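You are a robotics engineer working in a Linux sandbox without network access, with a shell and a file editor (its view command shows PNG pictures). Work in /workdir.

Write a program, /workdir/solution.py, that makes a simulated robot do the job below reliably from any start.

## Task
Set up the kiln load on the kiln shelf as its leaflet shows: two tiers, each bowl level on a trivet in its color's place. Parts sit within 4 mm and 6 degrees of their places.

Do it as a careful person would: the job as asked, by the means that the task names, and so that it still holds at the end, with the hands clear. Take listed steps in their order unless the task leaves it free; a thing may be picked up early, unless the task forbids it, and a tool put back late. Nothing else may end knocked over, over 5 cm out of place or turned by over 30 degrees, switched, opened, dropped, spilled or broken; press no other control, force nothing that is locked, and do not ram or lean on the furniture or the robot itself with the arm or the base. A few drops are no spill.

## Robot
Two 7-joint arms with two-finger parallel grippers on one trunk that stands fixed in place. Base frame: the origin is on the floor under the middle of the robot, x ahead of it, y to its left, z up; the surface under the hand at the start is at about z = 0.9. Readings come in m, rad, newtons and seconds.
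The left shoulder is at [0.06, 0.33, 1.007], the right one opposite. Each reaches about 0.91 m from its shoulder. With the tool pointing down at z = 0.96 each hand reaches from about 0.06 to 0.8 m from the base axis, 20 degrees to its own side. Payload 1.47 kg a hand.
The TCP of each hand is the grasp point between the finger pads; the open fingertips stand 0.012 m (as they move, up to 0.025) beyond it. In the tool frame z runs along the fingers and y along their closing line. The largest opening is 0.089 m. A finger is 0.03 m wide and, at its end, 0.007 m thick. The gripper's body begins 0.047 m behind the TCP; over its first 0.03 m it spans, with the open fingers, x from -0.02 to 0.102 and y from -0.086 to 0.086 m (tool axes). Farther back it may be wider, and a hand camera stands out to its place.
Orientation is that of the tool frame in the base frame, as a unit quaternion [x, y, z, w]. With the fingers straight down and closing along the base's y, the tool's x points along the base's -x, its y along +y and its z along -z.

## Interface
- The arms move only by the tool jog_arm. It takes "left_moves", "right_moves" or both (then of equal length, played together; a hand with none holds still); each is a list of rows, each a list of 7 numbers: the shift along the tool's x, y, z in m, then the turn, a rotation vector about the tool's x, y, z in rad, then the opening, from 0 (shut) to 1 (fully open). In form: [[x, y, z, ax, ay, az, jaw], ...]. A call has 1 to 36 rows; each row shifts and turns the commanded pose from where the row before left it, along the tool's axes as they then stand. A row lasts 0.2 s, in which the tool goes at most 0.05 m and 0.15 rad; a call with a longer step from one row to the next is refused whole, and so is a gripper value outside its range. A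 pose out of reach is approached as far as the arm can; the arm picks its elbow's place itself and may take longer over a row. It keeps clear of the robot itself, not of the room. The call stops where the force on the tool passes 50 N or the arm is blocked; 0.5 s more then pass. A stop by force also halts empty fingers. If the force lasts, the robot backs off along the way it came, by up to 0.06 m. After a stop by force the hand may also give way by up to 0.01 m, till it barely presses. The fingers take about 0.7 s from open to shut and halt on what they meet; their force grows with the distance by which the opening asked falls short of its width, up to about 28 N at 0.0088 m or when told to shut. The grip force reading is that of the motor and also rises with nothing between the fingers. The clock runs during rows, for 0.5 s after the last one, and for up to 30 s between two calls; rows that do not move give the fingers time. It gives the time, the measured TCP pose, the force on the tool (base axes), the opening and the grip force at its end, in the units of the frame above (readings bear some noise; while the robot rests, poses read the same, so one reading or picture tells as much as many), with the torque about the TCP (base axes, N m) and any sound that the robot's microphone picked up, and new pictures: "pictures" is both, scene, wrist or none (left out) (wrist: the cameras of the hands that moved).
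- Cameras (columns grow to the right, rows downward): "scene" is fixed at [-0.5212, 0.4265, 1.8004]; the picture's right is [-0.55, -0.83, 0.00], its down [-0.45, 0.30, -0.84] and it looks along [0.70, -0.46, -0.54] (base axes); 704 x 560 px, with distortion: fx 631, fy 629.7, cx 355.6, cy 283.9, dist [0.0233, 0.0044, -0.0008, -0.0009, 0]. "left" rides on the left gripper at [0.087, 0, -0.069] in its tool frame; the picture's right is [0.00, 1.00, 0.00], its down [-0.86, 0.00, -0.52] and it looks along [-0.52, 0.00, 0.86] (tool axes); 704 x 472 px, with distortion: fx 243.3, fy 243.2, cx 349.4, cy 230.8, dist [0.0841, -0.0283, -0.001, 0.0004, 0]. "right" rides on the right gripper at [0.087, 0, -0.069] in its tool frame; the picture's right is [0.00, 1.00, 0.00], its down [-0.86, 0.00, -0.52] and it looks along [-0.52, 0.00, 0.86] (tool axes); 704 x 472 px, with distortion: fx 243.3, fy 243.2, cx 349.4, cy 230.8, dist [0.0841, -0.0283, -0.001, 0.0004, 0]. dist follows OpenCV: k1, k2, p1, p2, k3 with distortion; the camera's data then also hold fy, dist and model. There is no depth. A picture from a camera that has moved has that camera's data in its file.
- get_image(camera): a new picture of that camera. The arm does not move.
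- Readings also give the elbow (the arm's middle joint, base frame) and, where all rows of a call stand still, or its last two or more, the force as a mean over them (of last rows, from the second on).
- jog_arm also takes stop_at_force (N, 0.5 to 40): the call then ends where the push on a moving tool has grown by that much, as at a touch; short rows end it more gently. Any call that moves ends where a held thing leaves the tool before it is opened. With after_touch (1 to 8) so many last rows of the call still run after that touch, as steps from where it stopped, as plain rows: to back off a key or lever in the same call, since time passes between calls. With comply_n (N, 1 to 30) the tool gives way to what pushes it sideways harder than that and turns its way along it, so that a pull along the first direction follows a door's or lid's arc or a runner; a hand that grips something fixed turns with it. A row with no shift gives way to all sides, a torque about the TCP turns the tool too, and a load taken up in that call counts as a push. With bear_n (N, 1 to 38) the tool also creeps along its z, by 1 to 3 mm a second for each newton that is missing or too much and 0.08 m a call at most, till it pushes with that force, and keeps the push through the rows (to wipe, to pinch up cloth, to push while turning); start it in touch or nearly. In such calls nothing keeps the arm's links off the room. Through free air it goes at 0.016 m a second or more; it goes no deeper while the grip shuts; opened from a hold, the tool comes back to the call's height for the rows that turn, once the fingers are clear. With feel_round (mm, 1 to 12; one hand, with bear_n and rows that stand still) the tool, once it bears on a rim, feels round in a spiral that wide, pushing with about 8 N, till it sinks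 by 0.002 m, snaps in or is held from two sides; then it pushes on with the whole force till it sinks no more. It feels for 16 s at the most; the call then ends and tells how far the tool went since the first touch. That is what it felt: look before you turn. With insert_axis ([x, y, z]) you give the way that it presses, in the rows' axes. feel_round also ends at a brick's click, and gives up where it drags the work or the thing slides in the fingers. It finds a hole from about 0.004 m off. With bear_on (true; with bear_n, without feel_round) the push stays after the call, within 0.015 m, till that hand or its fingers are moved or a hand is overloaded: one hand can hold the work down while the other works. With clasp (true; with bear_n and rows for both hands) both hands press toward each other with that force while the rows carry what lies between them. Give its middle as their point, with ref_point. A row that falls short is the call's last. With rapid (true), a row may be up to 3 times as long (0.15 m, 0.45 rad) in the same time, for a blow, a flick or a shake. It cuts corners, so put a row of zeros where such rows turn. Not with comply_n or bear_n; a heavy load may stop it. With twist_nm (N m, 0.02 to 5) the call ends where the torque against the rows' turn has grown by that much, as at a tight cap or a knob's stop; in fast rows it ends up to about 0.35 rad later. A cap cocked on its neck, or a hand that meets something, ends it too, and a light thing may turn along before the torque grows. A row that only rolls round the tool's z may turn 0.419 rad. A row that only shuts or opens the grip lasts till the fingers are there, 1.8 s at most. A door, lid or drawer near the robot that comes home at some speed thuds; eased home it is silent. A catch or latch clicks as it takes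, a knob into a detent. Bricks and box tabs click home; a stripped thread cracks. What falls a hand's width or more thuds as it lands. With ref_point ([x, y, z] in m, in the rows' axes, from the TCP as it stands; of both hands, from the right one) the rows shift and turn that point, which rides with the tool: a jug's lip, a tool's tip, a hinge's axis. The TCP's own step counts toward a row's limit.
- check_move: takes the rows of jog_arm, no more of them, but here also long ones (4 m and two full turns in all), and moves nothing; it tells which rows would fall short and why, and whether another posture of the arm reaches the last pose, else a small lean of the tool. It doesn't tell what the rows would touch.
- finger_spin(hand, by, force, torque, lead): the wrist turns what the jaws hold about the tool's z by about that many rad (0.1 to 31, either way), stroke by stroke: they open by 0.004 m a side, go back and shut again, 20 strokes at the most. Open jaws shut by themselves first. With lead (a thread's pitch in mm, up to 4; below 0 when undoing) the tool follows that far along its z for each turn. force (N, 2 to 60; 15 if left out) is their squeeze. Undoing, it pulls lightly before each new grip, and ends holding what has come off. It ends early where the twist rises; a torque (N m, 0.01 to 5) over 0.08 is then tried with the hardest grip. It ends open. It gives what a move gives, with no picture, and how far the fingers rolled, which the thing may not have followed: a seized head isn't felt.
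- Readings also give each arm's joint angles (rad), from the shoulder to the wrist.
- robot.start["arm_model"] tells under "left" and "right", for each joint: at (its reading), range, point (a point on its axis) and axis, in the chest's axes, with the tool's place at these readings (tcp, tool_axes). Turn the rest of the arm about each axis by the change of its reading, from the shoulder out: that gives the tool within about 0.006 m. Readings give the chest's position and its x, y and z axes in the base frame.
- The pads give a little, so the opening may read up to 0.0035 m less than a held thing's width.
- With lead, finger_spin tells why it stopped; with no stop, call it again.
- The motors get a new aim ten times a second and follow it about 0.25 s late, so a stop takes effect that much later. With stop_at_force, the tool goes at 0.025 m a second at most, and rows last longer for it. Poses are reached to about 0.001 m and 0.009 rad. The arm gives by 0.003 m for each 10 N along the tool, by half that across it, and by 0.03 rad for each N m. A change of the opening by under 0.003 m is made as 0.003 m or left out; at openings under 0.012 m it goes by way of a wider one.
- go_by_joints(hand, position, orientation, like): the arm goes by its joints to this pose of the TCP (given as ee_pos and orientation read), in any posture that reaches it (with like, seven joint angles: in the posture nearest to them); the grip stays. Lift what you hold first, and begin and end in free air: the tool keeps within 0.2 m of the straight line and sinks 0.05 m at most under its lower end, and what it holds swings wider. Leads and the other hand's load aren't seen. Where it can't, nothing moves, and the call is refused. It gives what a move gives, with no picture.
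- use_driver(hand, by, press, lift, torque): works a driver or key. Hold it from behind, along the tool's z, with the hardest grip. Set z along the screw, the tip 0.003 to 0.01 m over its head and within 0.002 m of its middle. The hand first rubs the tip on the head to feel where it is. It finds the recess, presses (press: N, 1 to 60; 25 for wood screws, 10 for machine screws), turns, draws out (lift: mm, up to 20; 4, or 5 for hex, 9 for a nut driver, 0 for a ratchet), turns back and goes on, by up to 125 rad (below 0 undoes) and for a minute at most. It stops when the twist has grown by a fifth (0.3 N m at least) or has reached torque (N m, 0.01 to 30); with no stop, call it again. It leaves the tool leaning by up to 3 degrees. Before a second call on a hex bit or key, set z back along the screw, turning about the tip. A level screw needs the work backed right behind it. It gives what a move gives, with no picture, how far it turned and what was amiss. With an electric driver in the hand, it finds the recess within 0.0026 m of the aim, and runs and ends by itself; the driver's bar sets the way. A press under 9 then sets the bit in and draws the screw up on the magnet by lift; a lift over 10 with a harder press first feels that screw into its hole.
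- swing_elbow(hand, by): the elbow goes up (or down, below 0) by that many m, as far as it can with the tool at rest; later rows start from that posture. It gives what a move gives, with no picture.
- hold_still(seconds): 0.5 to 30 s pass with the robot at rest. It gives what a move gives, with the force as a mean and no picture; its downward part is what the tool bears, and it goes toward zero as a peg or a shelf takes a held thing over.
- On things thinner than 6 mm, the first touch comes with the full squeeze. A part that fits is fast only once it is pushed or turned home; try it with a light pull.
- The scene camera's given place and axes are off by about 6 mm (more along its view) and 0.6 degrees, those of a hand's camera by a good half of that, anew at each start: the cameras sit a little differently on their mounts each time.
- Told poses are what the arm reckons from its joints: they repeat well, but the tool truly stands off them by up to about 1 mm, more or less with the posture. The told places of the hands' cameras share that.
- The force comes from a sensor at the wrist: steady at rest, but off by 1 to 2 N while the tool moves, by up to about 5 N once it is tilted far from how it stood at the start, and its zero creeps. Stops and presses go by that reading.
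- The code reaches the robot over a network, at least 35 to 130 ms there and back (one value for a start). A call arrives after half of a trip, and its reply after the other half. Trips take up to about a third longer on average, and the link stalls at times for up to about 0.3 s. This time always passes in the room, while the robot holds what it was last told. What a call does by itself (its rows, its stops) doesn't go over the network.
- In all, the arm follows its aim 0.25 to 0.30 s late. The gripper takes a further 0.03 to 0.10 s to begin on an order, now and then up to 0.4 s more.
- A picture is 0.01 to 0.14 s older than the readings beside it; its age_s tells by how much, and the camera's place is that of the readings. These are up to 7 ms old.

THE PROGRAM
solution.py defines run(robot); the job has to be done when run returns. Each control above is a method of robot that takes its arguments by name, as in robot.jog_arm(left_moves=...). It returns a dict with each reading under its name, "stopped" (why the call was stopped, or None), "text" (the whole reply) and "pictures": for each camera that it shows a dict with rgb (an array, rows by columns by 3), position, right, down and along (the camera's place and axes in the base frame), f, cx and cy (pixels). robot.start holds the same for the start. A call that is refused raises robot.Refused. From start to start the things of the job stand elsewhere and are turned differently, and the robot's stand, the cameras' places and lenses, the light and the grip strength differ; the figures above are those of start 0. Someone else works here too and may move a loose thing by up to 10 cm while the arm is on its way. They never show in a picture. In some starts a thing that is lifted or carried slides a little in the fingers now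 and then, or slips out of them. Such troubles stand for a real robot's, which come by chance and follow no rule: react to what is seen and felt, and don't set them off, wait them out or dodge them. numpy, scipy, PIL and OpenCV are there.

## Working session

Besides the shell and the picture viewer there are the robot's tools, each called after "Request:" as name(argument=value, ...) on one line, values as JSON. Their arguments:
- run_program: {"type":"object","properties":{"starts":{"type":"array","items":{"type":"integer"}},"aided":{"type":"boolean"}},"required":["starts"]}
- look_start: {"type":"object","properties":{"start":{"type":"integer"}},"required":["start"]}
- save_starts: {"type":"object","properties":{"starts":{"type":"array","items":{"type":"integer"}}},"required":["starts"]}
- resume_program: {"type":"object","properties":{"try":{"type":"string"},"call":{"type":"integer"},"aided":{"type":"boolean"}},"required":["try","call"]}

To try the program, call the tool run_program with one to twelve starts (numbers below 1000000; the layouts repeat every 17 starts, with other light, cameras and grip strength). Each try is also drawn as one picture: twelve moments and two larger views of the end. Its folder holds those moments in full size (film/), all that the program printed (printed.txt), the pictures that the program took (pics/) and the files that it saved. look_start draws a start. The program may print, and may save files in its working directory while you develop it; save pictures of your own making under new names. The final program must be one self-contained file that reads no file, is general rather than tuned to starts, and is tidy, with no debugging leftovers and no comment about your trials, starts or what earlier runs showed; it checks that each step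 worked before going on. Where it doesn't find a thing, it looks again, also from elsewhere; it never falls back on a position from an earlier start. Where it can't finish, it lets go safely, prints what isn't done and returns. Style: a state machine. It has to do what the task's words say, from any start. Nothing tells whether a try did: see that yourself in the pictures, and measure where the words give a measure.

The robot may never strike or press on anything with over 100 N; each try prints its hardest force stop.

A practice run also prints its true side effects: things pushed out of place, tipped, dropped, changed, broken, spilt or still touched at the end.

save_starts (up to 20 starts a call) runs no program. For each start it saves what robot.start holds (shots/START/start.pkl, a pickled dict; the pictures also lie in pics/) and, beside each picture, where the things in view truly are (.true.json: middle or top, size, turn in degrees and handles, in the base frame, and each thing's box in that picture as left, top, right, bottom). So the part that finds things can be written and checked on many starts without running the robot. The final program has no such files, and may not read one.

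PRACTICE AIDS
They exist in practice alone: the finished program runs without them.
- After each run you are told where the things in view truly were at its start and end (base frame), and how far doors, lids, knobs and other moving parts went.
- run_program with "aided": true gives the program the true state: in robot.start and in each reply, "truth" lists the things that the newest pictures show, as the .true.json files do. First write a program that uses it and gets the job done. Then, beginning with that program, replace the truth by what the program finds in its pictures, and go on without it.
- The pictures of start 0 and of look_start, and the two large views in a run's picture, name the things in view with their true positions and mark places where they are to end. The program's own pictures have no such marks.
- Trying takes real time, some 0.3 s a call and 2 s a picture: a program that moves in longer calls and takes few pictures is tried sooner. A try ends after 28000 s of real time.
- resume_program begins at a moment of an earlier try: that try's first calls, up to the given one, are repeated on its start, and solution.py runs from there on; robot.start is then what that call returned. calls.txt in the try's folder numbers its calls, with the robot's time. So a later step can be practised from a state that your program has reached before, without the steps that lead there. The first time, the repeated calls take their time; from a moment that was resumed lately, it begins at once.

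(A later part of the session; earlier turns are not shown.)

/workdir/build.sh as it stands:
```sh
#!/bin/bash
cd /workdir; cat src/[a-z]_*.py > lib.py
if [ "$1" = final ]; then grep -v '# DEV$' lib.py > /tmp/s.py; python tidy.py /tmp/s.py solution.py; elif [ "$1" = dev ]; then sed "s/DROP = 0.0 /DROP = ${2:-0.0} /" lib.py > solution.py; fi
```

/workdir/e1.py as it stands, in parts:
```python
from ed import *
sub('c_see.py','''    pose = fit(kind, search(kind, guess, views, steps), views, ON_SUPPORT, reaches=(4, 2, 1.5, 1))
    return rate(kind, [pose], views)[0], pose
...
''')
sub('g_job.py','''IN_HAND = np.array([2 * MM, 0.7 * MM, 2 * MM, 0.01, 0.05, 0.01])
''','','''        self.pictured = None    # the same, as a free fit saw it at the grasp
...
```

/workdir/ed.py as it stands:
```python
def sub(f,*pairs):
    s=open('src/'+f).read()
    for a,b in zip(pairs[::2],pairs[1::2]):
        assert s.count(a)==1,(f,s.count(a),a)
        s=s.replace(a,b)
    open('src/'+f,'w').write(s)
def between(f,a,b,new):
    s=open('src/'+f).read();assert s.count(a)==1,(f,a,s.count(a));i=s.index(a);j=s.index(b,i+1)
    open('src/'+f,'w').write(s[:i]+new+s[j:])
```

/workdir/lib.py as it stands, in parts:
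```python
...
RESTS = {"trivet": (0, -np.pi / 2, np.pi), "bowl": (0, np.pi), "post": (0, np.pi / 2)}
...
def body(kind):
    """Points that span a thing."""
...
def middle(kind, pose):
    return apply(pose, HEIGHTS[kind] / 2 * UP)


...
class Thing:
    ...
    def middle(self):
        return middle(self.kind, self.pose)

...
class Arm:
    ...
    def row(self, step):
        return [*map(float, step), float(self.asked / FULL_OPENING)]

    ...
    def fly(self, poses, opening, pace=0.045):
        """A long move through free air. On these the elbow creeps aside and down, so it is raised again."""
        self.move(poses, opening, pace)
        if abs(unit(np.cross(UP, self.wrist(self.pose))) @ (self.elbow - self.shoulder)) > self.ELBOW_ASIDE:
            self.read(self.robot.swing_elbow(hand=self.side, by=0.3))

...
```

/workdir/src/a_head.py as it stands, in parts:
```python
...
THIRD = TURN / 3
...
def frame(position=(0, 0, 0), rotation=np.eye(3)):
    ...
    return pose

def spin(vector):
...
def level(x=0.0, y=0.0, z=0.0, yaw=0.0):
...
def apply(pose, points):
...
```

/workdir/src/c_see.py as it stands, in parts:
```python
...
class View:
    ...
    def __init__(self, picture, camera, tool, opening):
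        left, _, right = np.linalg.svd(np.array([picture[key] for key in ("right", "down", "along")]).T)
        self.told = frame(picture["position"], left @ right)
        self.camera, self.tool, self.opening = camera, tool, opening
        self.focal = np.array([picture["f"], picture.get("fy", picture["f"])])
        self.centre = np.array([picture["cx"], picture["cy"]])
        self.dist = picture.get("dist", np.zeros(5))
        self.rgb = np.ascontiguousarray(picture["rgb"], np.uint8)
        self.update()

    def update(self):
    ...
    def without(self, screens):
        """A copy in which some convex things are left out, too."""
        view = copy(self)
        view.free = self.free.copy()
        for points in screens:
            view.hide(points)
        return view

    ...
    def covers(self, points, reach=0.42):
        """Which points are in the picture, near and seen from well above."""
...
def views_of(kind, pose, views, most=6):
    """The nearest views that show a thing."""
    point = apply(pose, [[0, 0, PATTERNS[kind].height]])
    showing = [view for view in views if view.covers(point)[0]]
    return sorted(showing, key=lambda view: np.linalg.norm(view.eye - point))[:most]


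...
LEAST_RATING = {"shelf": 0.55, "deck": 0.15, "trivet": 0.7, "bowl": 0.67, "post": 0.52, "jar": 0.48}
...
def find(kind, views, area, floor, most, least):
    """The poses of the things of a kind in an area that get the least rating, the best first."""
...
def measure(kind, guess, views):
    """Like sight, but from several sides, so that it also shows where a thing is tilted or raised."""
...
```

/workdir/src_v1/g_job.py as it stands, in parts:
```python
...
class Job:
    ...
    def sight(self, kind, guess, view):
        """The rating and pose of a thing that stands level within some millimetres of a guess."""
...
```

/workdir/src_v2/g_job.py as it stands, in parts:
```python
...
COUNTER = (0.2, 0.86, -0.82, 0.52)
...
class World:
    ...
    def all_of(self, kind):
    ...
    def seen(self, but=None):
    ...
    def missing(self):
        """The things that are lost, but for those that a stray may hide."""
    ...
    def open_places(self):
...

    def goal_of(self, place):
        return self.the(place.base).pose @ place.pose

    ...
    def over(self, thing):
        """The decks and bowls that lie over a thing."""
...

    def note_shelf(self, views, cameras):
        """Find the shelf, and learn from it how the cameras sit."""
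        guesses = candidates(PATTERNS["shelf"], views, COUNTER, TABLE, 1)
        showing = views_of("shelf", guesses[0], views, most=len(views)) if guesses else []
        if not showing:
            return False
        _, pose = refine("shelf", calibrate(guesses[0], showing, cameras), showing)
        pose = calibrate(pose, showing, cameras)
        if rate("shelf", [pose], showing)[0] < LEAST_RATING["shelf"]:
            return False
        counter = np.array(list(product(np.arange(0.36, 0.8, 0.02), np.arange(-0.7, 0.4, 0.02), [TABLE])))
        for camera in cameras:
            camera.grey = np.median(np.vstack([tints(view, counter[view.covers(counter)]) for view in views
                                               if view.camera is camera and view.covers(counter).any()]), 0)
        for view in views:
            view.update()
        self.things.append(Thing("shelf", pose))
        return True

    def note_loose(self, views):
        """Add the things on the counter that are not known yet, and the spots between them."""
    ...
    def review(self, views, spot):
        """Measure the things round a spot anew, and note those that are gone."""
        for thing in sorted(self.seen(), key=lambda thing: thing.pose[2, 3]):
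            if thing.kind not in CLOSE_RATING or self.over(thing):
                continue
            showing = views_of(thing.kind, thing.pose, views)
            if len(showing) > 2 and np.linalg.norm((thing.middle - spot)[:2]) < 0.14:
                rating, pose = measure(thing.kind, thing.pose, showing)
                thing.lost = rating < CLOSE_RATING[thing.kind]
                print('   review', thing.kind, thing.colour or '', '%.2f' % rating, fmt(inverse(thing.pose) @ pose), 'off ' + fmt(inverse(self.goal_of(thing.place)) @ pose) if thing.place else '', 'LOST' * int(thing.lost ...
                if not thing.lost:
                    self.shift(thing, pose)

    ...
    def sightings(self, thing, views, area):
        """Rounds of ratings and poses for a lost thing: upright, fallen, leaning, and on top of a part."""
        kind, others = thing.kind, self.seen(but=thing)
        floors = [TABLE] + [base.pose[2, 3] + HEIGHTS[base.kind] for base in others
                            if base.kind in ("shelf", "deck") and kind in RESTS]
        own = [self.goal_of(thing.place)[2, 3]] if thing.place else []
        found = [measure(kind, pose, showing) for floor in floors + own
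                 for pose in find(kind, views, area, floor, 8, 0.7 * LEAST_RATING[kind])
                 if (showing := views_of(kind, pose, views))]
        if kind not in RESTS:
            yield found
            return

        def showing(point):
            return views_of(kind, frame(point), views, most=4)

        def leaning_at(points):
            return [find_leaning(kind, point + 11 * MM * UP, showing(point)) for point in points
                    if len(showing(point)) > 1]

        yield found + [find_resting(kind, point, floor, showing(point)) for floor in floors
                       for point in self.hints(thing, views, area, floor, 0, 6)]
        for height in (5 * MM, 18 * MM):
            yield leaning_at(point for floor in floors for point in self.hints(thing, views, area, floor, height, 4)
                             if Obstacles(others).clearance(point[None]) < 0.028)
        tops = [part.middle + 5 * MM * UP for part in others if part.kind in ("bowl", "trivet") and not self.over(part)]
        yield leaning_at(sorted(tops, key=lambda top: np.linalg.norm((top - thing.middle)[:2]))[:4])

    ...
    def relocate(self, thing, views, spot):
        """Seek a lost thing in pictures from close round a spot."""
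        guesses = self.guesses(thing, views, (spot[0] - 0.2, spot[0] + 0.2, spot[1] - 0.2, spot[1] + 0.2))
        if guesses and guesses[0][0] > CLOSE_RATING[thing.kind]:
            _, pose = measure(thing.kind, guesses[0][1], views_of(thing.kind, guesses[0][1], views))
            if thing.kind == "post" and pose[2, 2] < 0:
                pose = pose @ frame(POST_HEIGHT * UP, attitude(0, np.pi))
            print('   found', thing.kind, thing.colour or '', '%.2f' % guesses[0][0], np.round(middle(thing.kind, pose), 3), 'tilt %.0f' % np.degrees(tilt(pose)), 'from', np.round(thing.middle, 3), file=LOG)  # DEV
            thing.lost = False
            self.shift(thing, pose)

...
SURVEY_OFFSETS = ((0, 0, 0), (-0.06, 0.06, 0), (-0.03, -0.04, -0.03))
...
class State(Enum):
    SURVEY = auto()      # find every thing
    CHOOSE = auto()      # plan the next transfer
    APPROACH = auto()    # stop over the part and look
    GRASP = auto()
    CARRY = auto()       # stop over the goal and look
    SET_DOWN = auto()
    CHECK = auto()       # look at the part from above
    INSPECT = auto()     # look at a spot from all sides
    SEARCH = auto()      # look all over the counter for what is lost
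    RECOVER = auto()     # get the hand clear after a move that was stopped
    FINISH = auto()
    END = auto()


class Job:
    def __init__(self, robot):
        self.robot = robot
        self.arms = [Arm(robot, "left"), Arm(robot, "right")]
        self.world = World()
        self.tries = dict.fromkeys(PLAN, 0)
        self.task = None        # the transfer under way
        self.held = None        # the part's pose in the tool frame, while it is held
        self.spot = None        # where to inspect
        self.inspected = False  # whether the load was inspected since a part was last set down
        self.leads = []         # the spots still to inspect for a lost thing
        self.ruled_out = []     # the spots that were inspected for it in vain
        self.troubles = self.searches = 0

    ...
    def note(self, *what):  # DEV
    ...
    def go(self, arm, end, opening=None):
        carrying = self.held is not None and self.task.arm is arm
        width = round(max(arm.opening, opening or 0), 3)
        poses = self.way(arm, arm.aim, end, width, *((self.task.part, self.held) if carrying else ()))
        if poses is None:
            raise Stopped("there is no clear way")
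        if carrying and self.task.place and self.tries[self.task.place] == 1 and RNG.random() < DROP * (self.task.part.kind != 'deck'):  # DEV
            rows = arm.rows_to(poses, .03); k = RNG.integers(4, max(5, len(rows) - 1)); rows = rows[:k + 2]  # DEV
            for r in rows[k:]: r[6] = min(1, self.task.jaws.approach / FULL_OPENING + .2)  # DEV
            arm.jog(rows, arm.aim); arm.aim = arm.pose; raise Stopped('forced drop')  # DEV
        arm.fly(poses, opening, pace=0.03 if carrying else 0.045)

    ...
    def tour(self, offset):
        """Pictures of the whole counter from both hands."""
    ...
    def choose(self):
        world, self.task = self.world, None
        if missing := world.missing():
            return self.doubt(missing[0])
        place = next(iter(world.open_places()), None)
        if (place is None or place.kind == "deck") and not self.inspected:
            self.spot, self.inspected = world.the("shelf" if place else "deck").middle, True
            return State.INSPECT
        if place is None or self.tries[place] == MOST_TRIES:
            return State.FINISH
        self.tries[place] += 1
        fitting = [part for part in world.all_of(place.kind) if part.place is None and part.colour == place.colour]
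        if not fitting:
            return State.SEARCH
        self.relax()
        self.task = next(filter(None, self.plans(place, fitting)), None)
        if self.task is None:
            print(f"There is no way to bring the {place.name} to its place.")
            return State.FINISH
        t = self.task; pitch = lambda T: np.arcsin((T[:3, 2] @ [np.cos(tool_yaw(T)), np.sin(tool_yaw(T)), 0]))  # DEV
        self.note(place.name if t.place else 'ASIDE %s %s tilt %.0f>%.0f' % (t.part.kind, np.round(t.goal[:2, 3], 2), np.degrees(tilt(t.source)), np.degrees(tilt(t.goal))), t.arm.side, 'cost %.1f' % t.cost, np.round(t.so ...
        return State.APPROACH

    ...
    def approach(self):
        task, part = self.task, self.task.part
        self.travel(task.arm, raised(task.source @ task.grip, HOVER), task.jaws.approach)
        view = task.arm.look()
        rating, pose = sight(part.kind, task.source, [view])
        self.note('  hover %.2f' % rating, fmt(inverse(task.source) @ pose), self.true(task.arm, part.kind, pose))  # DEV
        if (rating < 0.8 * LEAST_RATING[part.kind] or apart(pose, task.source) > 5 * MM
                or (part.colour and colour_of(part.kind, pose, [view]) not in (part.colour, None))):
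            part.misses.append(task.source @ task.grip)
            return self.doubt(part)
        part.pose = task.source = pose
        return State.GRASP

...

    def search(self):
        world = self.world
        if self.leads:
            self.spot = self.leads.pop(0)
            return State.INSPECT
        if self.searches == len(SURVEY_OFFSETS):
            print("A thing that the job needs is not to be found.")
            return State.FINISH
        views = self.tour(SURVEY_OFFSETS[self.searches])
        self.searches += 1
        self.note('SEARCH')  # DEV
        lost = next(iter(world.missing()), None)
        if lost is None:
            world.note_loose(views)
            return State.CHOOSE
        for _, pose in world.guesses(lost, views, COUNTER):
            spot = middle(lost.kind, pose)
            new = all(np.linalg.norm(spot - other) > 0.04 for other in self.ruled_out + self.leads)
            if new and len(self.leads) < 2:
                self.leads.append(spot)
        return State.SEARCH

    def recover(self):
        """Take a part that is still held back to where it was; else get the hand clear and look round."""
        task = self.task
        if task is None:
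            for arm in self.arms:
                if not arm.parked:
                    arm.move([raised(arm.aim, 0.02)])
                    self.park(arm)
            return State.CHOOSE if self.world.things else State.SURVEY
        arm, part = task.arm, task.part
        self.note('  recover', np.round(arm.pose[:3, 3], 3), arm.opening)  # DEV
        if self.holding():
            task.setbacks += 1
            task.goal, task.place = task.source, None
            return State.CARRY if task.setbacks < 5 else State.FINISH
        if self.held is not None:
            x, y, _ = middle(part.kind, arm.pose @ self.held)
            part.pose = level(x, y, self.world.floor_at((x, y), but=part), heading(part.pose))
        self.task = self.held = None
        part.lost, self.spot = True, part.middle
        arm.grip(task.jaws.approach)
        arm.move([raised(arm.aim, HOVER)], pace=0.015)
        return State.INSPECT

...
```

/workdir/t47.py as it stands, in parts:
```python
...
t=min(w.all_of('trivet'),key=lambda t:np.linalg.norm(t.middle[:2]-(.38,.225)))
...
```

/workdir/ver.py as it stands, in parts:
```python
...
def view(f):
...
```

```bash
cd /workdir && python - <<'E'
from ed import sub,between
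sub('g_job.py','''    def note_shelf(self''','''    def past_posts(self, views, thing):
        """The views for looking at a thing: without what the posts round it cover."""
        posts = [apply(post.pose, body("post")) for post in self.seen(but=thing)
                 if post.kind == "post" and post.upright and not self.over(post)]
        return [view.without(posts) for view in views]

    def note_shelf(self''',
'measure(thing.kind, thing.pose, showing)','measure(thing.kind, thing.pose, self.past_posts(showing, thing))',
'''find(kind, views, area, floor, 8, 0.7 * LEAST_RATING[kind])''','''find(kind, views, area, floor, 6 + 2 * len(self.all_of(kind)), 0.7 * LEAST_RATING[kind])''',
'''        guesses = self.guesses(thing, views, (spot''','''        views = self.past_posts(views, thing)
        guesses = self.guesses(thing, views, (spot''',
'rating, pose = sight(part.kind, task.source, [view])','rating, pose = sight(part.kind, task.source, self.world.past_posts([view], part))',
'''    def goal_of(self''','''    def fitting(self, place):
        """The loose parts that would fill a place."""
        return [part for part in self.seen()
                if (part.kind, part.colour) == (place.kind, place.colour) and part.place is None]

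    def goal_of(self''',
'''        fitting = [part for part in world.all_of(place.kind) if part.place is None and part.colour == place.colour]
        if not fitting:
''','''        fitting = world.fitting(place)
        if not fitting:
            world.things, self.put_off = world.things + self.put_off, []
''',
'''        self.troubles = self''','''        self.put_off = []       # lost parts that are sought again once they are needed
        self.troubles = self''',
'''    RECOVER = auto() ''','''    PUT_OFF = auto()     # go on without a lost part, if that can be done
    RECOVER = auto() ''')
between('g_job.py','    def search(self):','    def recover(self):','''    def search(self):
        world = self.world
        if self.leads:
            self.spot = self.leads.pop(0)
            return State.INSPECT
        if self.searches == len(SURVEY_OFFSETS):
            return State.PUT_OFF
        views = self.tour(SURVEY_OFFSETS[self.searches])
        self.searches += 1
        self.note('SEARCH')  # DEV
        lost = next(iter(world.missing()), None)
        if lost is None:
            world.note_loose(views)
            return State.CHOOSE
        for _, pose in world.guesses(lost, world.past_posts(views, lost), COUNTER):
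            spot = middle(lost.kind, pose)
            new = all(np.linalg.norm(spot - other) > 0.04 for other in self.ruled_out + self.leads)
            if new and len(self.leads) < 2:
                self.leads.append(spot)
        self.leads.append(lost.middle + apply(level(yaw=self.searches * THIRD), (-0.05, 0, 0)))
        return State.SEARCH

    def put_off(self):
        """A lost part that is not needed yet will show better once the counter is emptier."""
        world = self.world
        spare = [part for part in world.missing() if part.kind in RESTS and part.place is None]
        if not (spare and world.fitting(world.open_places()[0])):
            print("A thing that the job needs is not to be found.")
            return State.FINISH
        self.note('PUT OFF', spare[0].kind)  # DEV
        world.things.remove(spare[0])
        self.waiting.append(spare[0])
        self.spot = spare[0].middle
        return State.INSPECT

''')
sub('g_job.py','world.things, self.put_off = world.things + self.put_off, []','world.things, self.waiting = world.things + self.waiting, []',
'self.put_off = []       #','self.waiting = []       #')
E
./build.sh; python t47.py | grep -v -E "free|False";  python t48.py | grep -v -E "free|False"
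```

```text
[array([0.449, 0.021, 1.05 ]), array([0.449, 0.021, 1.05 ]), array([0.449, 0.021, 1.05 ]), array([0.449, 0.021, 1.05 ])]
   review post  0.83 [0.1 -0.1 -0.0|0.0 0.0 0.0]  
   review post  0.86 [-0.2 -0.9 -0.0|-0.0 -0.0 0.0]  
   review trivet  0.83 [0.1 -0.3 0.0|-0.0 0.0 -0.5]  
   review trivet  0.29 [-3.9 -1.6 -0.0|0.0 -0.0 -14.9]  LOST
   review trivet  0.92 [-0.4 -0.1 0.1|0.0 -0.0 -0.4]  
RELOCATE trivet [0.4487 0.0212 0.91  ]
     hyp trivet 0.89 [0.385 0.09  0.91 ] tilt 0 True
     hyp trivet 0.71 [0.426 0.07  0.91 ] tilt 0 True
     hyp trivet 0.93 [0.386 0.09  0.911] tilt 0 True
     hyp trivet 0.92 [0.385 0.09  0.91 ] tilt 0 True
     hyp trivet 0.59 [0.4   0.081 0.912] tilt 90 True
     hyp trivet 0.62 [0.426 0.072 0.912] tilt 90 True
   found trivet  0.93 [0.386 0.09  0.911] tilt 0 from [0.449 0.021 0.91 ]
RELOCATE trivet [0.4    0.1121 0.91  ]
     hyp trivet 0.71 [0.426 0.07  0.91 ] tilt 0 True
     hyp trivet 0.62 [0.426 0.072 0.912] tilt 90 True
     hyp trivet 0.55 [ 0.479 -0.171  0.926] tilt 107 True
   found trivet  0.71 [0.426 0.07  0.91 ] tilt 0 from [0.4   0.112 0.91 ]
missing []
     hyp trivet 0.74 [0.426 0.07  0.91 ] tilt 0 True
     hyp trivet 0.56 [ 0.413 -0.371  0.913] tilt 90 True
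     hyp trivet 0.52 [ 0.414 -0.454  0.913] tilt 90 True
     hyp trivet 0.62 [ 0.564 -0.631  0.913] tilt 90 True
     hyp trivet 0.57 [ 0.594 -0.527  0.913] tilt 90 True
     hyp trivet 0.51 [ 0.737 -0.394  0.913] tilt 90 True
     hyp trivet 0.56 [ 0.419 -0.455  0.912] tilt 90 True
     hyp trivet 0.57 [0.419 0.073 0.913] tilt 90 True
     hyp trivet 0.57 [ 0.412 -0.37   0.913] tilt 90 True
G 0.7448846913509306 [0.4256 0.0696 0.91  ] 1.4901161193847656e-08
G 0.617503049567586 [ 0.5641 -0.6311  0.9125] 1.5707963267713285
G 0.5719679483232297 [ 0.5936 -0.527   0.9125] 1.5707963267777443
G 0.566983599792483 [0.4193 0.0731 0.9125] 1.570796326795306
G 0.5655752665782368 [ 0.4121 -0.37    0.9125] 1.5707963267867626
G 0.5625757179933051 [ 0.4127 -0.3712  0.9125] 1.5707963267843832
G 0.5578273014253368 [ 0.4189 -0.4547  0.9125] 1.5707963268312068
G 0.5158270937980056 [ 0.4142 -0.454   0.9125] 1.570796326775872
G 0.5149337648335337 [ 0.7371 -0.3942  0.9125] 1.5707963267940555
17.338479042053223
[ 0.3695 -0.1885] 0.90
[ 0.458 -0.007] 0.92
[0.389  0.0905] 0.88
[ 0.5345 -0.031 ] 0.93
[0.6395 0.0755] 0.91
[0.428 0.068] 0.75
[ 0.6965 -0.79  ] 0.47
[ 0.7265 -0.412 ] 0.35
[ 0.4295 -0.691 ] 0.16
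[ 0.7265 -0.3895] 0.31
[ 0.4595 -0.706 ] 0.22
[ 0.3005 -0.3745] 0.06
[ 0.554 -0.16 ] 0.74
[ 0.698 -0.499] 0.28
[ 0.401 -0.709] 0.27
[ 0.4265 -0.463 ] 0.22
[ 0.6965 -0.4765] 0.24
[ 0.668  -0.6295] 0.30
[ 0.4205 -0.373 ] 0.19
[ 0.668  -0.6085] 0.26

3 [0.429 0.07 ] 0.71 0.7113105922786281 [np.float64(0.49), np.float64(0.77), np.float64(0.75), np.float64(0.77)]
6 [0.42  0.088] 0.26 0.33365234674047106 [np.float64(0.25), np.float64(0.16), np.float64(0.29), np.float64(0.17)]

3 [0.4294 0.0689] 0.71 0.7108805146016887 [np.float64(0.49), np.float64(0.77), np.float64(0.75), np.float64(0.77)]
6 [0.4204 0.0884] 0.26 0.33385641730533766 [np.float64(0.25), np.float64(0.17), np.float64(0.29), np.float64(0.17)]

3 [0.4298 0.0693] 0.71 0.710899045423639 [np.float64(0.49), np.float64(0.77), np.float64(0.75), np.float64(0.77)]
6 [0.4208 0.0873] 0.28 0.2897573833912325 [np.float64(0.29), np.float64(0.17), np.float64(0.31), np.float64(0.17)]

3 [0.4287 0.0697] 0.71 0.7112733959708216 [np.float64(0.48), np.float64(0.77), np.float64(0.75), np.float64(0.77)]
6 [0.4212 0.0877] 0.26 0.33320990502888037 [np.float64(0.25), np.float64(0.17), np.float64(0.3), np.float64(0.17)]
15 [0.4137 0.0547] 0.10 0.14244613040633802 [np.float64(0.08), np.float64(0.2), np.float64(-0.12), np.float64(-0.05)]
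```

```bash
cd /workdir && python - <<'E'
from ed import sub,between
sub('c_see.py','''        self.rgb = np.ascontiguousarray(picture["rgb"], np.uint8)
''','''        self.rgb = np.ascontiguousarray(picture["rgb"], np.uint8)
        self.original = None
''','''        view.free = self.free.copy()
''','''        view.free, view.original = self.free.copy(), self
''','if view.covers(point)[0]]','if (view.original or view).covers(point)[0]]')
sub('g_job.py','''rows = rows[:k + 2]  # DEV
''','''T = arm.aim; path = []  # DEV
            for r in rows: T = T @ frame(r[:3], spin(r[3:6])); path.append(middle(self.task.part.kind, T @ self.held))  # DEV
            near = [i for i, p in enumerate(path) if 4 <= i < len(rows) - 1 and np.linalg.norm((p - path[0])[:2]) > .04 and any(np.linalg.norm((t.middle - p)[:2]) < (.085 if t.kind == 'jar' else .04) for t in self.world.seen(self.task.part) if t.kind in ('post', 'bowl', 'trivet', 'jar') and not t.place)]  # DEV
            if near: k = RNG.choice(near)  # DEV
            elif RNG.random() < .85: return arm.fly(poses, opening, pace=0.03)  # DEV
            rows = rows[:k + 1] + [arm.row(np.zeros(6))]; k = max(k - 1, 3)  # DEV
''')
E
./build.sh dev 0.3; python t47.py | grep -E "found|missing"
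```

```text
   found trivet  0.93 [0.386 0.09  0.911] tilt 0 from [0.449 0.021 0.91 ]
   found trivet  0.87 [0.426 0.07  0.91 ] tilt 0 from [0.4   0.112 0.91 ]
missing []
```

Request:
run_program(starts=[2,4,8,9,11,15], aided=true)

```text
start 2: the program ran to its end; ended at 650 s after 427 calls; force stops 0; side effects: none; picture: runs/027_start2/film.png
truly, at the start (base frame, m): kiln shelf middle [0.514, -0.19, 0.907], turned -96.0 degrees; kiln post middle [0.432, 0.048, 0.927], turned 140.0 degrees; kiln post middle [0.391, -0.035, 0.927], turned 3.0 degrees; kiln post middle [0.66, -0.074, 0.927], turned -69.0 degrees; kiln post middle [0.379, -0.315, 0.927], turned 125.0 degrees; steel deck middle [0.58, -0.393, 0.92], turned -89.0 degrees; wing trivet middle [0.372, -0.184, 0.91], turned -19.0 degrees; red enamel bowl middle [0.575, -0.636, 0.91], turned -101.0 degrees; wing trivet middle [0.659, -0.143, 0.91], turned -69.0 degrees; yellow enamel bowl middle [0.745, -0.402, 0.91], turned -78.0 degrees; wing trivet middle [0.38, 0.225, 0.91], turned -77.0 degrees; green enamel bowl middle [0.521, -0.528, 0.91], turned 167.0 degrees; wing trivet middle [0.54, -0.029, 0.91], turned -58.0 degrees; blue enamel bowl middle [0.685, -0.621, 0.91], turned -64.0 degrees; wing trivet middle [0.452, -0.008, 0.91], turned 100.0 degrees; orange enamel bowl middle [0.714, -0.488, 0.91], turned -65.0 degrees
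truly, at the end (base frame, m): kiln shelf middle [0.514, -0.19, 0.907], turned -96.0 degrees; kiln post middle [0.435, -0.253, 0.936], turned 28.0 degrees; kiln post middle [0.594, -0.126, 0.936], turned -18.0 degrees; kiln post middle [0.451, -0.11, 0.936], turned -61.0 degrees; kiln post middle [0.578, -0.269, 0.936], turned 133.0 degrees; steel deck middle [0.515, -0.19, 0.975], turned -96.0 degrees; yellow enamel bowl middle [0.543, -0.226, 0.929], turned 80.0 degrees; wing trivet middle [0.55, -0.227, 0.921], turned -96.0 degrees; wing trivet middle [0.569, -0.196, 0.975], turned -96.0 degrees; blue enamel bowl middle [0.478, -0.221, 0.929], turned 37.0 degrees; orange enamel bowl middle [0.563, -0.194, 0.983], turned -11.0 degrees; wing trivet middle [0.484, -0.233, 0.975], turned 143.0 degrees; purple enamel bowl middle [0.496, -0.145, 0.983], turned 47.0 degrees; wing trivet middle [0.492, -0.151, 0.975], turned 144.0 degrees; white enamel bowl middle [0.488, -0.228, 0.983], turned -107.0 degrees; firing fork middle [0.42, -0.585, 0.911], turned -86.0 degrees
Trouble in CARRY: forced drop
The kiln load is set up.

start 4: the program ran to its end; ended at 698 s after 473 calls; force stops 0; side effects: none; picture: runs/027_start4/film.png
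truly, at the start (base frame, m): kiln shelf middle [0.415, -0.095, 0.907], turned -90.0 degrees; kiln post middle [0.536, -0.076, 0.927], turned -100.0 degrees; kiln post middle [0.643, -0.395, 0.927], turned 35.0 degrees; kiln post middle [0.448, 0.036, 0.927], turned 140.0 degrees; kiln post middle [0.358, -0.215, 0.927], turned 107.0 degrees; steel deck middle [0.5, -0.298, 0.92], turned -85.0 degrees; wing trivet middle [0.267, -0.026, 0.91], turned -93.0 degrees; red enamel bowl middle [0.513, -0.562, 0.91], turned 5.0 degrees; wing trivet middle [0.305, 0.053, 0.91], turned 120.0 degrees; yellow enamel bowl middle [0.555, -0.137, 0.91], turned -47.0 degrees; wing trivet middle [0.427, 0.099, 0.91], turned -78.0 degrees; green enamel bowl middle [0.611, -0.515, 0.91], turned -108.0 degrees; wing trivet middle [0.546, 0.05, 0.91], turned -53.0 degrees; blue enamel bowl middle [0.442, -0.64, 0.91], turned -156.0 degrees; wing trivet middle [0.323, 0.162, 0.91], turned -12.0 degrees; orange enamel bowl middle [0.616, -0.617, 0.91], turned 129.0 degrees
truly, at the end (base frame, m): kiln shelf middle [0.415, -0.095, 0.907], turned -90.0 degrees; kiln post middle [0.343, -0.168, 0.936], turned -94.0 degrees; kiln post middle [0.486, -0.168, 0.936], turned 61.0 degrees; kiln post middle [0.343, -0.024, 0.936], turned 140.0 degrees; steel deck middle [0.416, -0.095, 0.975], turned -90.0 degrees; wing trivet middle [0.389, -0.061, 0.921], turned -89.0 degrees; wing trivet middle [0.461, -0.1, 0.975], turned 150.0 degrees; yellow enamel bowl middle [0.448, -0.129, 0.929], turned -16.0 degrees; wing trivet middle [0.388, -0.143, 0.975], turned 151.0 degrees; green enamel bowl middle [0.383, -0.063, 0.929], turned -48.0 degrees; wing trivet middle [0.388, -0.128, 0.921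], turned -90.0 degrees; blue enamel bowl middle [0.383, -0.128, 0.929], turned -79.0 degrees; wing trivet middle [0.397, -0.054, 0.975], turned -90.0 degrees; orange enamel bowl middle [0.464, -0.095, 0.983], turned 30.0 degrees; purple enamel bowl middle [0.391, -0.053, 0.983], turned -56.0 degrees; wing trivet middle [0.445, -0.123, 0.921], turned 30.0 degrees
Trouble in CARRY: forced drop
Trouble in CARRY: stopped in row 5 (left hand): the held thing left the tool
Trouble in CARRY: forced drop
The kiln load is set up.

start 8: the program ran to its end; ended at 741 s after 513 calls; force stops 0; side effects: none; picture: runs/027_start8/film.png
truly, at the start (base frame, m): kiln shelf middle [0.415, 0.005, 0.907], turned -90.0 degrees; kiln post middle [0.436, 0.178, 0.927], turned -172.0 degrees; kiln post middle [0.287, -0.098, 0.927], turned -122.0 degrees; kiln post middle [0.581, 0.05, 0.927], turned -62.0 degrees; kiln post middle [0.593, -0.055, 0.927], turned -122.0 degrees; steel deck middle [0.5, -0.21, 0.92], turned -90.0 degrees; wing trivet middle [0.266, 0.02, 0.91], turned 77.0 degrees; red enamel bowl middle [0.524, -0.467, 0.91], turned 160.0 degrees; wing trivet middle [0.377, 0.182, 0.91], turned 89.0 degrees; yellow enamel bowl middle [0.601, -0.423, 0.91], turned -40.0 degrees; wing trivet middle [0.559, 0.119, 0.91], turned -104.0 degrees; green enamel bowl middle [0.421, -0.363, 0.91], turned -81.0 degrees; wing trivet middle [0.514, 0.236, 0.91], turned -156.0 degrees; blue enamel bowl middle [0.523, -0.368, 0.91], turned -32.0 degrees; wing trivet middle [0.311, 0.434, 0.91], turned -84.0 degrees; orange enamel bowl middle [0.622, -0.52, 0.91], turned 107.0 degrees
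truly, at the end (base frame, m): kiln shelf middle [0.415, 0.005, 0.907], turned -90.0 degrees; kiln post middle [0.343, 0.077, 0.936], turned -164.0 degrees; kiln post middle [0.343, -0.066, 0.936], turned -46.0 degrees; kiln post middle [0.487, -0.068, 0.936], turned -121.0 degrees; steel deck middle [0.414, 0.005, 0.975], turned -90.0 degrees; wing trivet middle [0.446, -0.022, 0.921], turned 31.0 degrees; wing trivet middle [0.38, -0.033, 0.921], turned 150.0 degrees; yellow enamel bowl middle [0.448, -0.028, 0.929], turned 19.0 degrees; wing trivet middle [0.387, -0.041, 0.975], turned 150.0 degrees; blue enamel bowl middle [0.382, -0.028, 0.929], turned 13.0 degrees; wing trivet middle [0.468, 0.005, 0.975], turned -90.0 degrees; orange enamel bowl middle [0.462, 0.005, 0.983], turned -178.0 degrees; purple enamel bowl middle [0.39, 0.047, 0.983], turned -25.0 degrees; wing trivet middle [0.388, 0.051, 0.975], turned 30.0 degrees; white enamel bowl middle [0.39, -0.036, 0.983], turned -38.0 degrees; settling jar lid middle [0.42, 0.3, 1.02], turned -90.0 degrees
Trouble in CARRY: forced drop
The kiln load is set up.

start 9: the program ran to its end; ended at 1750 s after 960 calls; force stops 0; side effects: none; picture: runs/027_start9/film.png
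truly, at the start (base frame, m): kiln shelf middle [0.427, -0.14, 0.907], turned -90.0 degrees; kiln post middle [0.539, 0.071, 0.927], turned -168.0 degrees; kiln post middle [0.553, -0.13, 0.927], turned -139.0 degrees; kiln post middle [0.572, -0.086, 0.927], turned 74.0 degrees; kiln post middle [0.595, -0.228, 0.927], turned 86.0 degrees; steel deck middle [0.496, -0.361, 0.92], turned -90.0 degrees; wing trivet middle [0.273, 0.183, 0.91], turned 113.0 degrees; red enamel bowl middle [0.51, -0.607, 0.91], turned -87.0 degrees; wing trivet middle [0.277, 0.036, 0.91], turned 62.0 degrees; yellow enamel bowl middle [0.641, -0.331, 0.91], turned 83.0 degrees; wing trivet middle [0.481, 0.021, 0.91], turned -26.0 degrees; green enamel bowl middle [0.505, -0.527, 0.91], turned 165.0 degrees; wing trivet middle [0.565, 0.0, 0.91], turned 55.0 degrees; blue enamel bowl middle [0.583, -0.581, 0.91], turned 85.0 degrees; wing trivet middle [0.535, 0.193, 0.91], turned 29.0 degrees; orange enamel bowl middle [0.645, -0.654, 0.91], turned -100.0 degrees
truly, at the end (base frame, m): kiln shelf middle [0.427, -0.141, 0.907], turned -90.0 degrees; kiln post middle [0.5, -0.212, 0.936], turned 162.0 degrees; kiln post middle [0.355, -0.213, 0.936], turned -139.0 degrees; kiln post middle [0.355, -0.068, 0.936], turned 90.0 degrees; kiln post middle [0.498, -0.069, 0.936], turned 102.0 degrees; steel deck middle [0.427, -0.141, 0.975], turned -90.0 degrees; wing trivet middle [0.392, -0.103, 0.921], turned 30.0 degrees; red enamel bowl middle [0.46, -0.108, 0.929], turned -12.0 degrees; wing trivet middle [0.457, -0.102, 0.921], turned 30.0 degrees; yellow enamel bowl middle [0.46, -0.173, 0.929], turned 143.0 degrees; wing trivet middle [0.391, -0.168, 0.921], turned 30.0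 degrees; green enamel bowl middle [0.394, -0.108, 0.929], turned -143.0 degrees; wing trivet middle [0.458, -0.168, 0.921], turned 30.0 degrees; blue enamel bowl middle [0.395, -0.173, 0.929], turned 145.0 degrees; wing trivet middle [0.471, -0.136, 0.975], turned 31.0 degrees; orange enamel bowl middle [0.474, -0.14, 0.983], turned -24.0 degrees
Trouble in CARRY: forced drop
Trouble in CARRY: forced drop
Trouble in CARRY: forced drop
Trouble in CARRY: forced drop
The kiln load is set up.

start 11: the program ran to its end; ended at 905 s after 448 calls; force stops 0; side effects: none; picture: runs/027_start11/film.png
truly, at the start (base frame, m): kiln shelf middle [0.454, -0.194, 0.907], turned -89.0 degrees; kiln post middle [0.406, -0.049, 0.927], turned -136.0 degrees; kiln post middle [0.579, 0.013, 0.927], turned -162.0 degrees; kiln post middle [0.494, -0.563, 0.927], turned 168.0 degrees; kiln post middle [0.633, -0.275, 0.927], turned 170.0 degrees; steel deck middle [0.559, -0.417, 0.92], turned -84.0 degrees; wing trivet middle [0.31, -0.02, 0.91], turned -88.0 degrees; red enamel bowl middle [0.698, -0.514, 0.91], turned 161.0 degrees; wing trivet middle [0.37, 0.04, 0.91], turned 98.0 degrees; yellow enamel bowl middle [0.7, -0.425, 0.91], turned -83.0 degrees; wing trivet middle [0.633, -0.081, 0.91], turned -156.0 degrees; green enamel bowl middle [0.574, -0.58, 0.91], turned -178.0 degrees; wing trivet middle [0.564, 0.161, 0.91], turned -166.0 degrees; blue enamel bowl middle [0.578, -0.648, 0.91], turned 63.0 degrees; wing trivet middle [0.385, 0.191, 0.91], turned 11.0 degrees; orange enamel bowl middle [0.495, -0.722, 0.91], turned -180.0 degrees
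truly, at the end (base frame, m): kiln shelf middle [0.454, -0.194, 0.907], turned -89.0 degrees; kiln post middle [0.406, -0.049, 0.927], turned -136.0 degrees; kiln post middle [0.579, 0.013, 0.927], turned -162.0 degrees; kiln post middle [0.494, -0.563, 0.927], turned 168.0 degrees; kiln post middle [0.633, -0.275, 0.927], turned 170.0 degrees; steel deck middle [0.559, -0.417, 0.92], turned -84.0 degrees; wing trivet middle [0.493, -0.226, 0.921], turned -89.0 degrees; red enamel bowl middle [0.698, -0.514, 0.91], turned 161.0 degrees; wing trivet middle [0.37, 0.04, 0.91], turned 98.0 degrees; yellow enamel bowl middle [0.7, -0.425, 0.91], turned -83.0 degrees; wing trivet middle [0.484, -0.166, 0.921], turned 151.0 degrees; green enamel bowl middle [0.574, -0.58, 0.91], turned -178.0 degrees; wing trivet middle [0.564, 0.161, 0.91], turned -166.0 degrees; blue enamel bowl middle [0.578, -0.648, 0.91], turned 63.0 degrees; wing trivet middle [0.453, -0.007, 0.919], turned 137.0 degrees; orange enamel bowl middle [0.495, -0.722, 0.91], turned -180.0 degrees
Trouble in CARRY: forced drop
Trouble in CARRY: stopped in row 28 (left hand): the arm was blocked (forearm on something outside)
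Not done: trivet for the blue bowl, red bowl, yellow bowl, green bowl, blue bowl, back left post, back right post, front left post, front right post, deck, trivet for the orange bowl, trivet for the purple bowl, trivet for the white bowl, orange bowl, purple bowl, white bowl

start 15: the program ran to its end; ended at 709 s after 478 calls; force stops 0; side effects: none; picture: runs/027_start15/film.png
truly, at the start (base frame, m): kiln shelf middle [0.431, -0.055, 0.907], turned 87.0 degrees; kiln post middle [0.458, 0.165, 0.927], turned 59.0 degrees; kiln post middle [0.632, -0.252, 0.927], turned 109.0 degrees; kiln post middle [0.558, -0.017, 0.927], turned 164.0 degrees; kiln post middle [0.64, -0.158, 0.927], turned -132.0 degrees; steel deck middle [0.494, -0.257, 0.92], turned -87.0 degrees; wing trivet middle [0.271, 0.012, 0.91], turned -51.0 degrees; red enamel bowl middle [0.425, -0.418, 0.91], turned -146.0 degrees; wing trivet middle [0.292, -0.142, 0.91], turned -118.0 degrees; yellow enamel bowl middle [0.539, -0.392, 0.91], turned -166.0 degrees; wing trivet middle [0.499, 0.083, 0.91], turned -66.0 degrees; green enamel bowl middle [0.61, -0.476, 0.91], turned 177.0 degrees; wing trivet middle [0.549, 0.178, 0.91], turned -112.0 degrees; blue enamel bowl middle [0.502, -0.47, 0.91], turned -72.0 degrees; wing trivet middle [0.333, 0.105, 0.91], turned -81.0 degrees; orange enamel bowl middle [0.633, -0.359, 0.91], turned 25.0 degrees
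truly, at the end (base frame, m): kiln shelf middle [0.431, -0.055, 0.907], turned 87.0 degrees; kiln post middle [0.355, -0.124, 0.936], turned 135.0 degrees; kiln post middle [0.362, 0.021, 0.936], turned -169.0 degrees; kiln post middle [0.499, -0.131, 0.936], turned -105.0 degrees; steel deck middle [0.431, -0.055, 0.975], turned 87.0 degrees; red enamel bowl middle [0.396, -0.086, 0.929], turned -88.0 degrees; wing trivet middle [0.399, -0.091, 0.921], turned -154.0 degrees; yellow enamel bowl middle [0.401, -0.021, 0.929], turned -125.0 degrees; wing trivet middle [0.466, -0.085, 0.921], turned -33.0 degrees; green enamel bowl middle [0.462, -0.089, 0.929], turned 128.0 degrees; wing trivet middle [0.456, -0.104, 0.975], turned -153.0 degrees; blue enamel bowl middle [0.468, -0.023, 0.929], turned -135.0 degrees; wing trivet middle [0.403, -0.026, 0.921], turned -153.0 degrees; orange enamel bowl middle [0.384, -0.053, 0.983], turned 67.0 degrees; wing trivet middle [0.451, -0.014, 0.975], turned 87.0 degrees; purple enamel bowl middle [0.453, -0.098, 0.983], turned -135.0 degrees
Trouble in CARRY: stopped in row 9 (right hand): the held thing left the tool
Trouble in CARRY: stopped in row 11 (right hand): the held thing left the tool
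The kiln load is set up.
```

```bash
cd /workdir && grep -v -E "^     (free|hyp)|review|truth|check:" runs/027_start11/log.txt | sed -n '/forced/,$p' | cut -c1-110 | head -60; echo ......; grep -E "^ *[0-9]+ (ASIDE|SEARCH|STOP|PUT|INSP)|found" runs/027_start9/log.txt | cut -c1-100 | head -60
```

```text
  171 STOP carry: forced drop
  171   recover [0.335 0.074 0.99 ] 0.0359
  191 INSPECT [0.351 0.087 0.91 ] right 4
   found trivet  0.84 [0.385 0.161 0.91 ] tilt 180 from [0.351 0.087 0.91 ]
  191 ASIDE trivet [ 0.53 -0.05] tilt 180>90 right cost 11.5 [0.385 0.161] pitch 0.70 -0.87
  205   hover 0.85 [-0.3 0.5 0.0|-0.0 0.0 0.6] T[[0.382, 0.166, 0.91], 180]
  209   shut 1.5 0.71 [-0.6 0.2 -0.3|0.1 0.0 -0.4] T[[0.382, 0.166, 0.91], 180]
  216   held 1.5 0.38 [0.0 -0.0 -0.0|0.0 0.0 0.0] T[[0.53, -0.043, 0.943], 86]
  223   touch [1.2 0.4 -0.0|-0.1 -0.3 -0.0] [0.3, 0.5, 3.1] T[[0.532, -0.043, 0.92], 87]
  241 INSPECT [ 0.531 -0.044  0.912] right 4
  250 ASIDE trivet [ 0.6  -0.19] tilt 90>0 left cost 10.5 [ 0.527 -0.051] pitch 0.52 -1.05
  256   hover 0.46 [-0.0 6.4 5.3|20.8 -0.0 0.0] T[[0.532, -0.042, 0.919], 90]
  280 INSPECT [ 0.532 -0.042  0.913] right 4
   found trivet  0.77 [ 0.532 -0.042  0.913] tilt 90 from [ 0.532 -0.042  0.913]
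  296 ASIDE trivet [ 0.6  -0.19] tilt 90>0 left cost 16.5 [ 0.527 -0.05 ] pitch 0.52 -1.05
  301   hover 0.47 [-0.0 6.4 5.0|20.8 0.0 0.0] T[[0.532, -0.042, 0.919], 90]
  323 INSPECT [ 0.532 -0.042  0.913] right 4
   found trivet  0.77 [ 0.532 -0.042  0.913] tilt 90 from [ 0.532 -0.042  0.913]
  342 ASIDE trivet [ 0.6  -0.19] tilt 90>0 left cost 22.5 [ 0.527 -0.051] pitch 0.52 -1.05
  348   hover 0.39 [-0.0 5.3 3.0|8.8 -0.0 0.0] T[[0.532, -0.042, 0.919], 90]
  372 INSPECT [ 0.532 -0.042  0.913] right 4
   found trivet  0.79 [ 0.532 -0.042  0.913] tilt 90 from [ 0.532 -0.042  0.913]
  389 ASIDE trivet [ 0.6  -0.19] tilt 90>0 left cost 28.5 [ 0.527 -0.051] pitch 0.52 -1.05
  394   hover 0.57 [-0.0 5.0 2.1|6.5 -0.0 0.0] T[[0.532, -0.042, 0.919], 90]
  416 INSPECT [ 0.532 -0.042  0.913] right 4
   found trivet  0.79 [ 0.532 -0.042  0.913] tilt 90 from [ 0.532 -0.042  0.913]
  435 ASIDE trivet [ 0.6  -0.19] tilt 90>0 left cost 34.5 [ 0.527 -0.051] pitch 0.52 -1.05
  440   hover 0.44 [-0.0 7.0 4.5|21.4 -0.0 0.0] T[[0.532, -0.042, 0.919], 90]
  464 INSPECT [ 0.532 -0.042  0.913] right 4
   found trivet  0.78 [ 0.532 -0.042  0.913] tilt 90 from [ 0.532 -0.042  0.913]
  480 ASIDE trivet [ 0.6  -0.19] tilt 90>0 left cost 40.5 [ 0.527 -0.051] pitch 0.52 -1.05
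  486   hover 0.45 [-0.0 5.3 4.8|16.1 -0.0 0.0] T[[0.532, -0.042, 0.919], 90]
  507 INSPECT [ 0.532 -0.042  0.913] right 4
   found trivet  0.78 [ 0.532 -0.042  0.913] tilt 90 from [ 0.532 -0.042  0.913]
  526 ASIDE trivet [ 0.6  -0.19] tilt 90>0 left cost 46.5 [ 0.527 -0.051] pitch 0.52 -1.05
  531   hover 0.56 [-0.0 4.8 1.6|5.7 -0.0 0.0] T[[0.532, -0.042, 0.919], 90]
  555 INSPECT [ 0.532 -0.042  0.913] right 4
   found trivet  0.78 [ 0.532 -0.042  0.913] tilt 90 from [ 0.532 -0.042  0.913]
  572 ASIDE trivet [ 0.6  -0.19] tilt 90>0 left cost 52.5 [ 0.527 -0.05 ] pitch 0.52 -1.05
  578   hover 0.41 [-0.0 4.7 3.5|10.8 -0.0 -0.0] T[[0.532, -0.042, 0.919], 90]
  599 INSPECT [ 0.532 -0.042  0.913] right 4
   found trivet  0.78 [ 0.532 -0.042  0.913] tilt 90 from [ 0.532 -0.042  0.913]
  618 ASIDE trivet [ 0.6  -0.19] tilt 90>0 left cost 58.5 [ 0.527 -0.051] pitch 0.52 -1.05
  623   hover 0.57 [-0.0 5.0 2.6|7.3 -0.0 0.0] T[[0.532, -0.042, 0.919], 90]
  647 INSPECT [ 0.532 -0.042  0.913] right 4
   found trivet  0.78 [ 0.532 -0.042  0.913] tilt 90 from [ 0.532 -0.042  0.913]
  664 ASIDE trivet [ 0.6  -0.19] tilt 90>0 left cost 64.5 [ 0.527 -0.05 ] pitch 0.52 -1.05
  669   hover 0.44 [-0.0 6.0 4.6|14.9 -0.0 0.0] T[[0.532, -0.042, 0.919], 90]
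  691 INSPECT [ 0.532 -0.042  0.913] right 4
   found trivet  0.78 [ 0.532 -0.042  0.913] tilt 90 from [ 0.532 -0.042  0.913]
  709 ASIDE trivet [ 0.6  -0.19] tilt 90>0 left cost 70.5 [ 0.527 -0.051] pitch 0.52 -1.05
  714   hover 0.57 [-0.0 5.0 2.6|5.9 -0.0 0.0] T[[0.532, -0.042, 0.919], 90]
  738 INSPECT [ 0.532 -0.042  0.913] right 4
   found trivet  0.78 [ 0.532 -0.042  0.913] tilt 90 from [ 0.532 -0.042  0.913]
  754 ASIDE trivet [ 0.6  -0.19] tilt 90>0 left cost 76.5 [ 0.527 -0.05 ] pitch 0.52 -1.05
  760   hover 0.58 [-0.0 4.6 1.7|5.6 -0.0 0.0] T[[0.532, -0.042, 0.919], 90]
  764   shut 1.5 0.28 [-0.1 6.4 -8.7|14.6 0.4 0.0] T[[0.535, -0.044, 0.92], 90]
  770 STOP carry: stopped in row 28 (left hand): the arm was blocked (forearm on something outside); the comma
  770   recover [ 0.597 -0.148  0.996] 0.0015
  777   held 1.5 0.32 [-0.0 -0.0 -0.0|0.0 0.0 0.0] T[[0.537, -0.035, 0.944], 93]
......
  130 STOP carry: forced drop
  149 INSPECT [0.286 0.161 0.91 ] right 4
  264 SEARCH
  308 INSPECT [ 0.499 -0.601  0.913] right 4
  352 INSPECT [ 0.598 -0.74   0.91 ] right 4
  401 INSPECT [0.311 0.118 0.91 ] right 4
  517 SEARCH
  560 INSPECT [ 0.497 -0.547  0.919] right 4
  604 INSPECT [ 0.421 -0.632  0.922] right 4
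  657 INSPECT [0.311 0.205 0.91 ] left 4
  763 SEARCH
  810 INSPECT [ 0.315 -0.354  0.912] right 4
  857 INSPECT [ 0.642 -0.216  0.924] right 4
  903 INSPECT [0.236 0.161 0.91 ] right 4
  903 PUT OFF trivet
  948 INSPECT [0.286 0.161 0.91 ] right 4
  985 STOP carry: forced drop
 1003 INSPECT [0.286 0.053 0.91 ] right 4
   found trivet  0.79 [0.279 0.058 0.91 ] tilt 0 from [0.286 0.053 0.91 ]
 1070 STOP carry: forced drop
 1086 INSPECT [ 0.502 -0.549  0.91 ] right 4
   found bowl red 0.93 [ 0.511 -0.616  0.91 ] tilt 0 from [ 0.502 -0.549  0.91 ]
 1160 STOP carry: forced drop
 1180 INSPECT [ 0.392 -0.108  0.91 ] right 4
   found bowl green 0.79 [ 0.404 -0.159  0.924] tilt 21 from [ 0.392 -0.108  0.91 ]
 1180 ASIDE bowl [ 0.27 -0.16] tilt 21>0 right cost 5.5 [ 0.404 -0.162] pitch -0.18 0.17
 1229 INSPECT [ 0.273 -0.157  0.91 ] right 4
   found trivet  0.90 [ 0.392 -0.174  0.921] tilt 0 from [ 0.394 -0.176  0.921]
 1426 INSPECT [ 0.427 -0.141  0.907] right 4
 1583 SEARCH
 1616 INSPECT [0.303 0.056 0.909] right 4
   found trivet  0.92 [0.304 0.055 0.91 ] tilt 0 from [0.286 0.161 0.91 ]
 1746 INSPECT [ 0.427 -0.141  0.96 ] right 4
```

```bash
cd /workdir && sed -n '/149 INSPECT/,/264 SEARCH/p' runs/027_start9/log.txt | grep -v free | awk '!s[$0]++' | grep -E "review|truth|\[ ?0\.(2|3)[0-9]* +0\.[01]" | cut -c1-260 | head -20; sed -n '/770 STOP/,$p' runs/027_start11/log.txt | grep -v -E "^     (free|hyp)|review|truth|check:" | cut -c1-170 | head -24; cat > pic.py <<'E'
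import glob,json,re,os
def pic_at(run,t):
    ts=[float(l.split()[1]) for l in open('runs/%s/calls.txt'%run) if 'get_image' in l]
    fs=sorted([f for f in glob.glob('runs/%s/pics/*t.png'%run) if '/000' not in f],key=lambda f:int(os.path.basename(f).split('_')[0]))
    assert len(ts)==len(fs),(len(ts),len(fs))
    i=min(range(len(ts)),key=lambda i:abs(ts[i]-t));return fs,i
E
python - <<'E'
from pic import *
import cv2,numpy as np
ims=[]
for run,t,d in (('027_start11',256,0),('027_start11',394,0),('027_start11',280,0),('027_start9',149,0),('027_start9',149,-1),('027_start9',149,-2)):
    fs,i=pic_at(run,t);print(fs[i+d]);ims.append(cv2.imread(fs[i+d])[20:340,142:562])
cv2.imwrite('v.png',np.vstack([np.hstack(ims[:3]),np.hstack(ims[3:])]))
E
```

```text
  149 INSPECT [0.286 0.161 0.91 ] right 4
  149   truth [('trivet', [0.275, 0.18, 0.91], 0)]
   review trivet  0.85 [-4.2 -3.3 -0.0|-0.0 0.0 -4.7]  
     hyp trivet 0.91 [0.383 0.035 0.91 ] tilt 0 False
     hyp trivet 0.76 [0.269 0.19  0.914] tilt 20 False
     hyp trivet 0.91 [0.382 0.036 0.911] tilt 2 False
     hyp trivet 0.86 [0.281 0.181 0.91 ] tilt 0 False
     hyp trivet 0.91 [0.382 0.036 0.91 ] tilt 1 False
  770 STOP carry: stopped in row 28 (left hand): the arm was blocked (forearm on something outside); the commanded pose is now the measured one
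  770   recover [ 0.597 -0.148  0.996] 0.0015
  777   held 1.5 0.32 [-0.0 -0.0 -0.0|0.0 0.0 0.0] T[[0.537, -0.035, 0.944], 93]
  784   touch [-0.1 0.8 -0.4|-0.2 0.3 0.0] [-1.2, -1.6, -0.5] T[[0.538, -0.035, 0.92], 93]
  808 INSPECT [ 0.536 -0.042  0.913] right 4
  816 ASIDE trivet [ 0.6  -0.19] tilt 90>0 left cost 10.9 [ 0.531 -0.043] pitch 0.52 -1.05
  822   hover 0.44 [-0.0 -0.2 -0.4|1.6 -0.0 0.0] T[[0.538, -0.035, 0.919], 90]
  846 INSPECT [ 0.537 -0.035  0.913] right 4
   found trivet  0.75 [ 0.537 -0.035  0.913] tilt 90 from [ 0.537 -0.035  0.913]
  861 ASIDE trivet [ 0.6  -0.19] tilt 90>0 left cost 16.9 [ 0.531 -0.043] pitch 0.52 -1.05
  867   hover 0.03 [0.0 -7.4 1.0|-5.7 -0.0 0.0] T[[0.456, -0.008, 0.919], 90]
  888 INSPECT [ 0.537 -0.035  0.913] right 4
   found trivet  0.80 [ 0.452 -0.007  0.913] tilt 90 from [ 0.537 -0.035  0.913]
runs/027_start11/pics/202_left.png
runs/027_start11/pics/266_left.png
runs/027_start11/pics/219_right.png
runs/027_start9/pics/128_right.png
runs/027_start9/pics/125_right.png
runs/027_start9/pics/121_right.png
```

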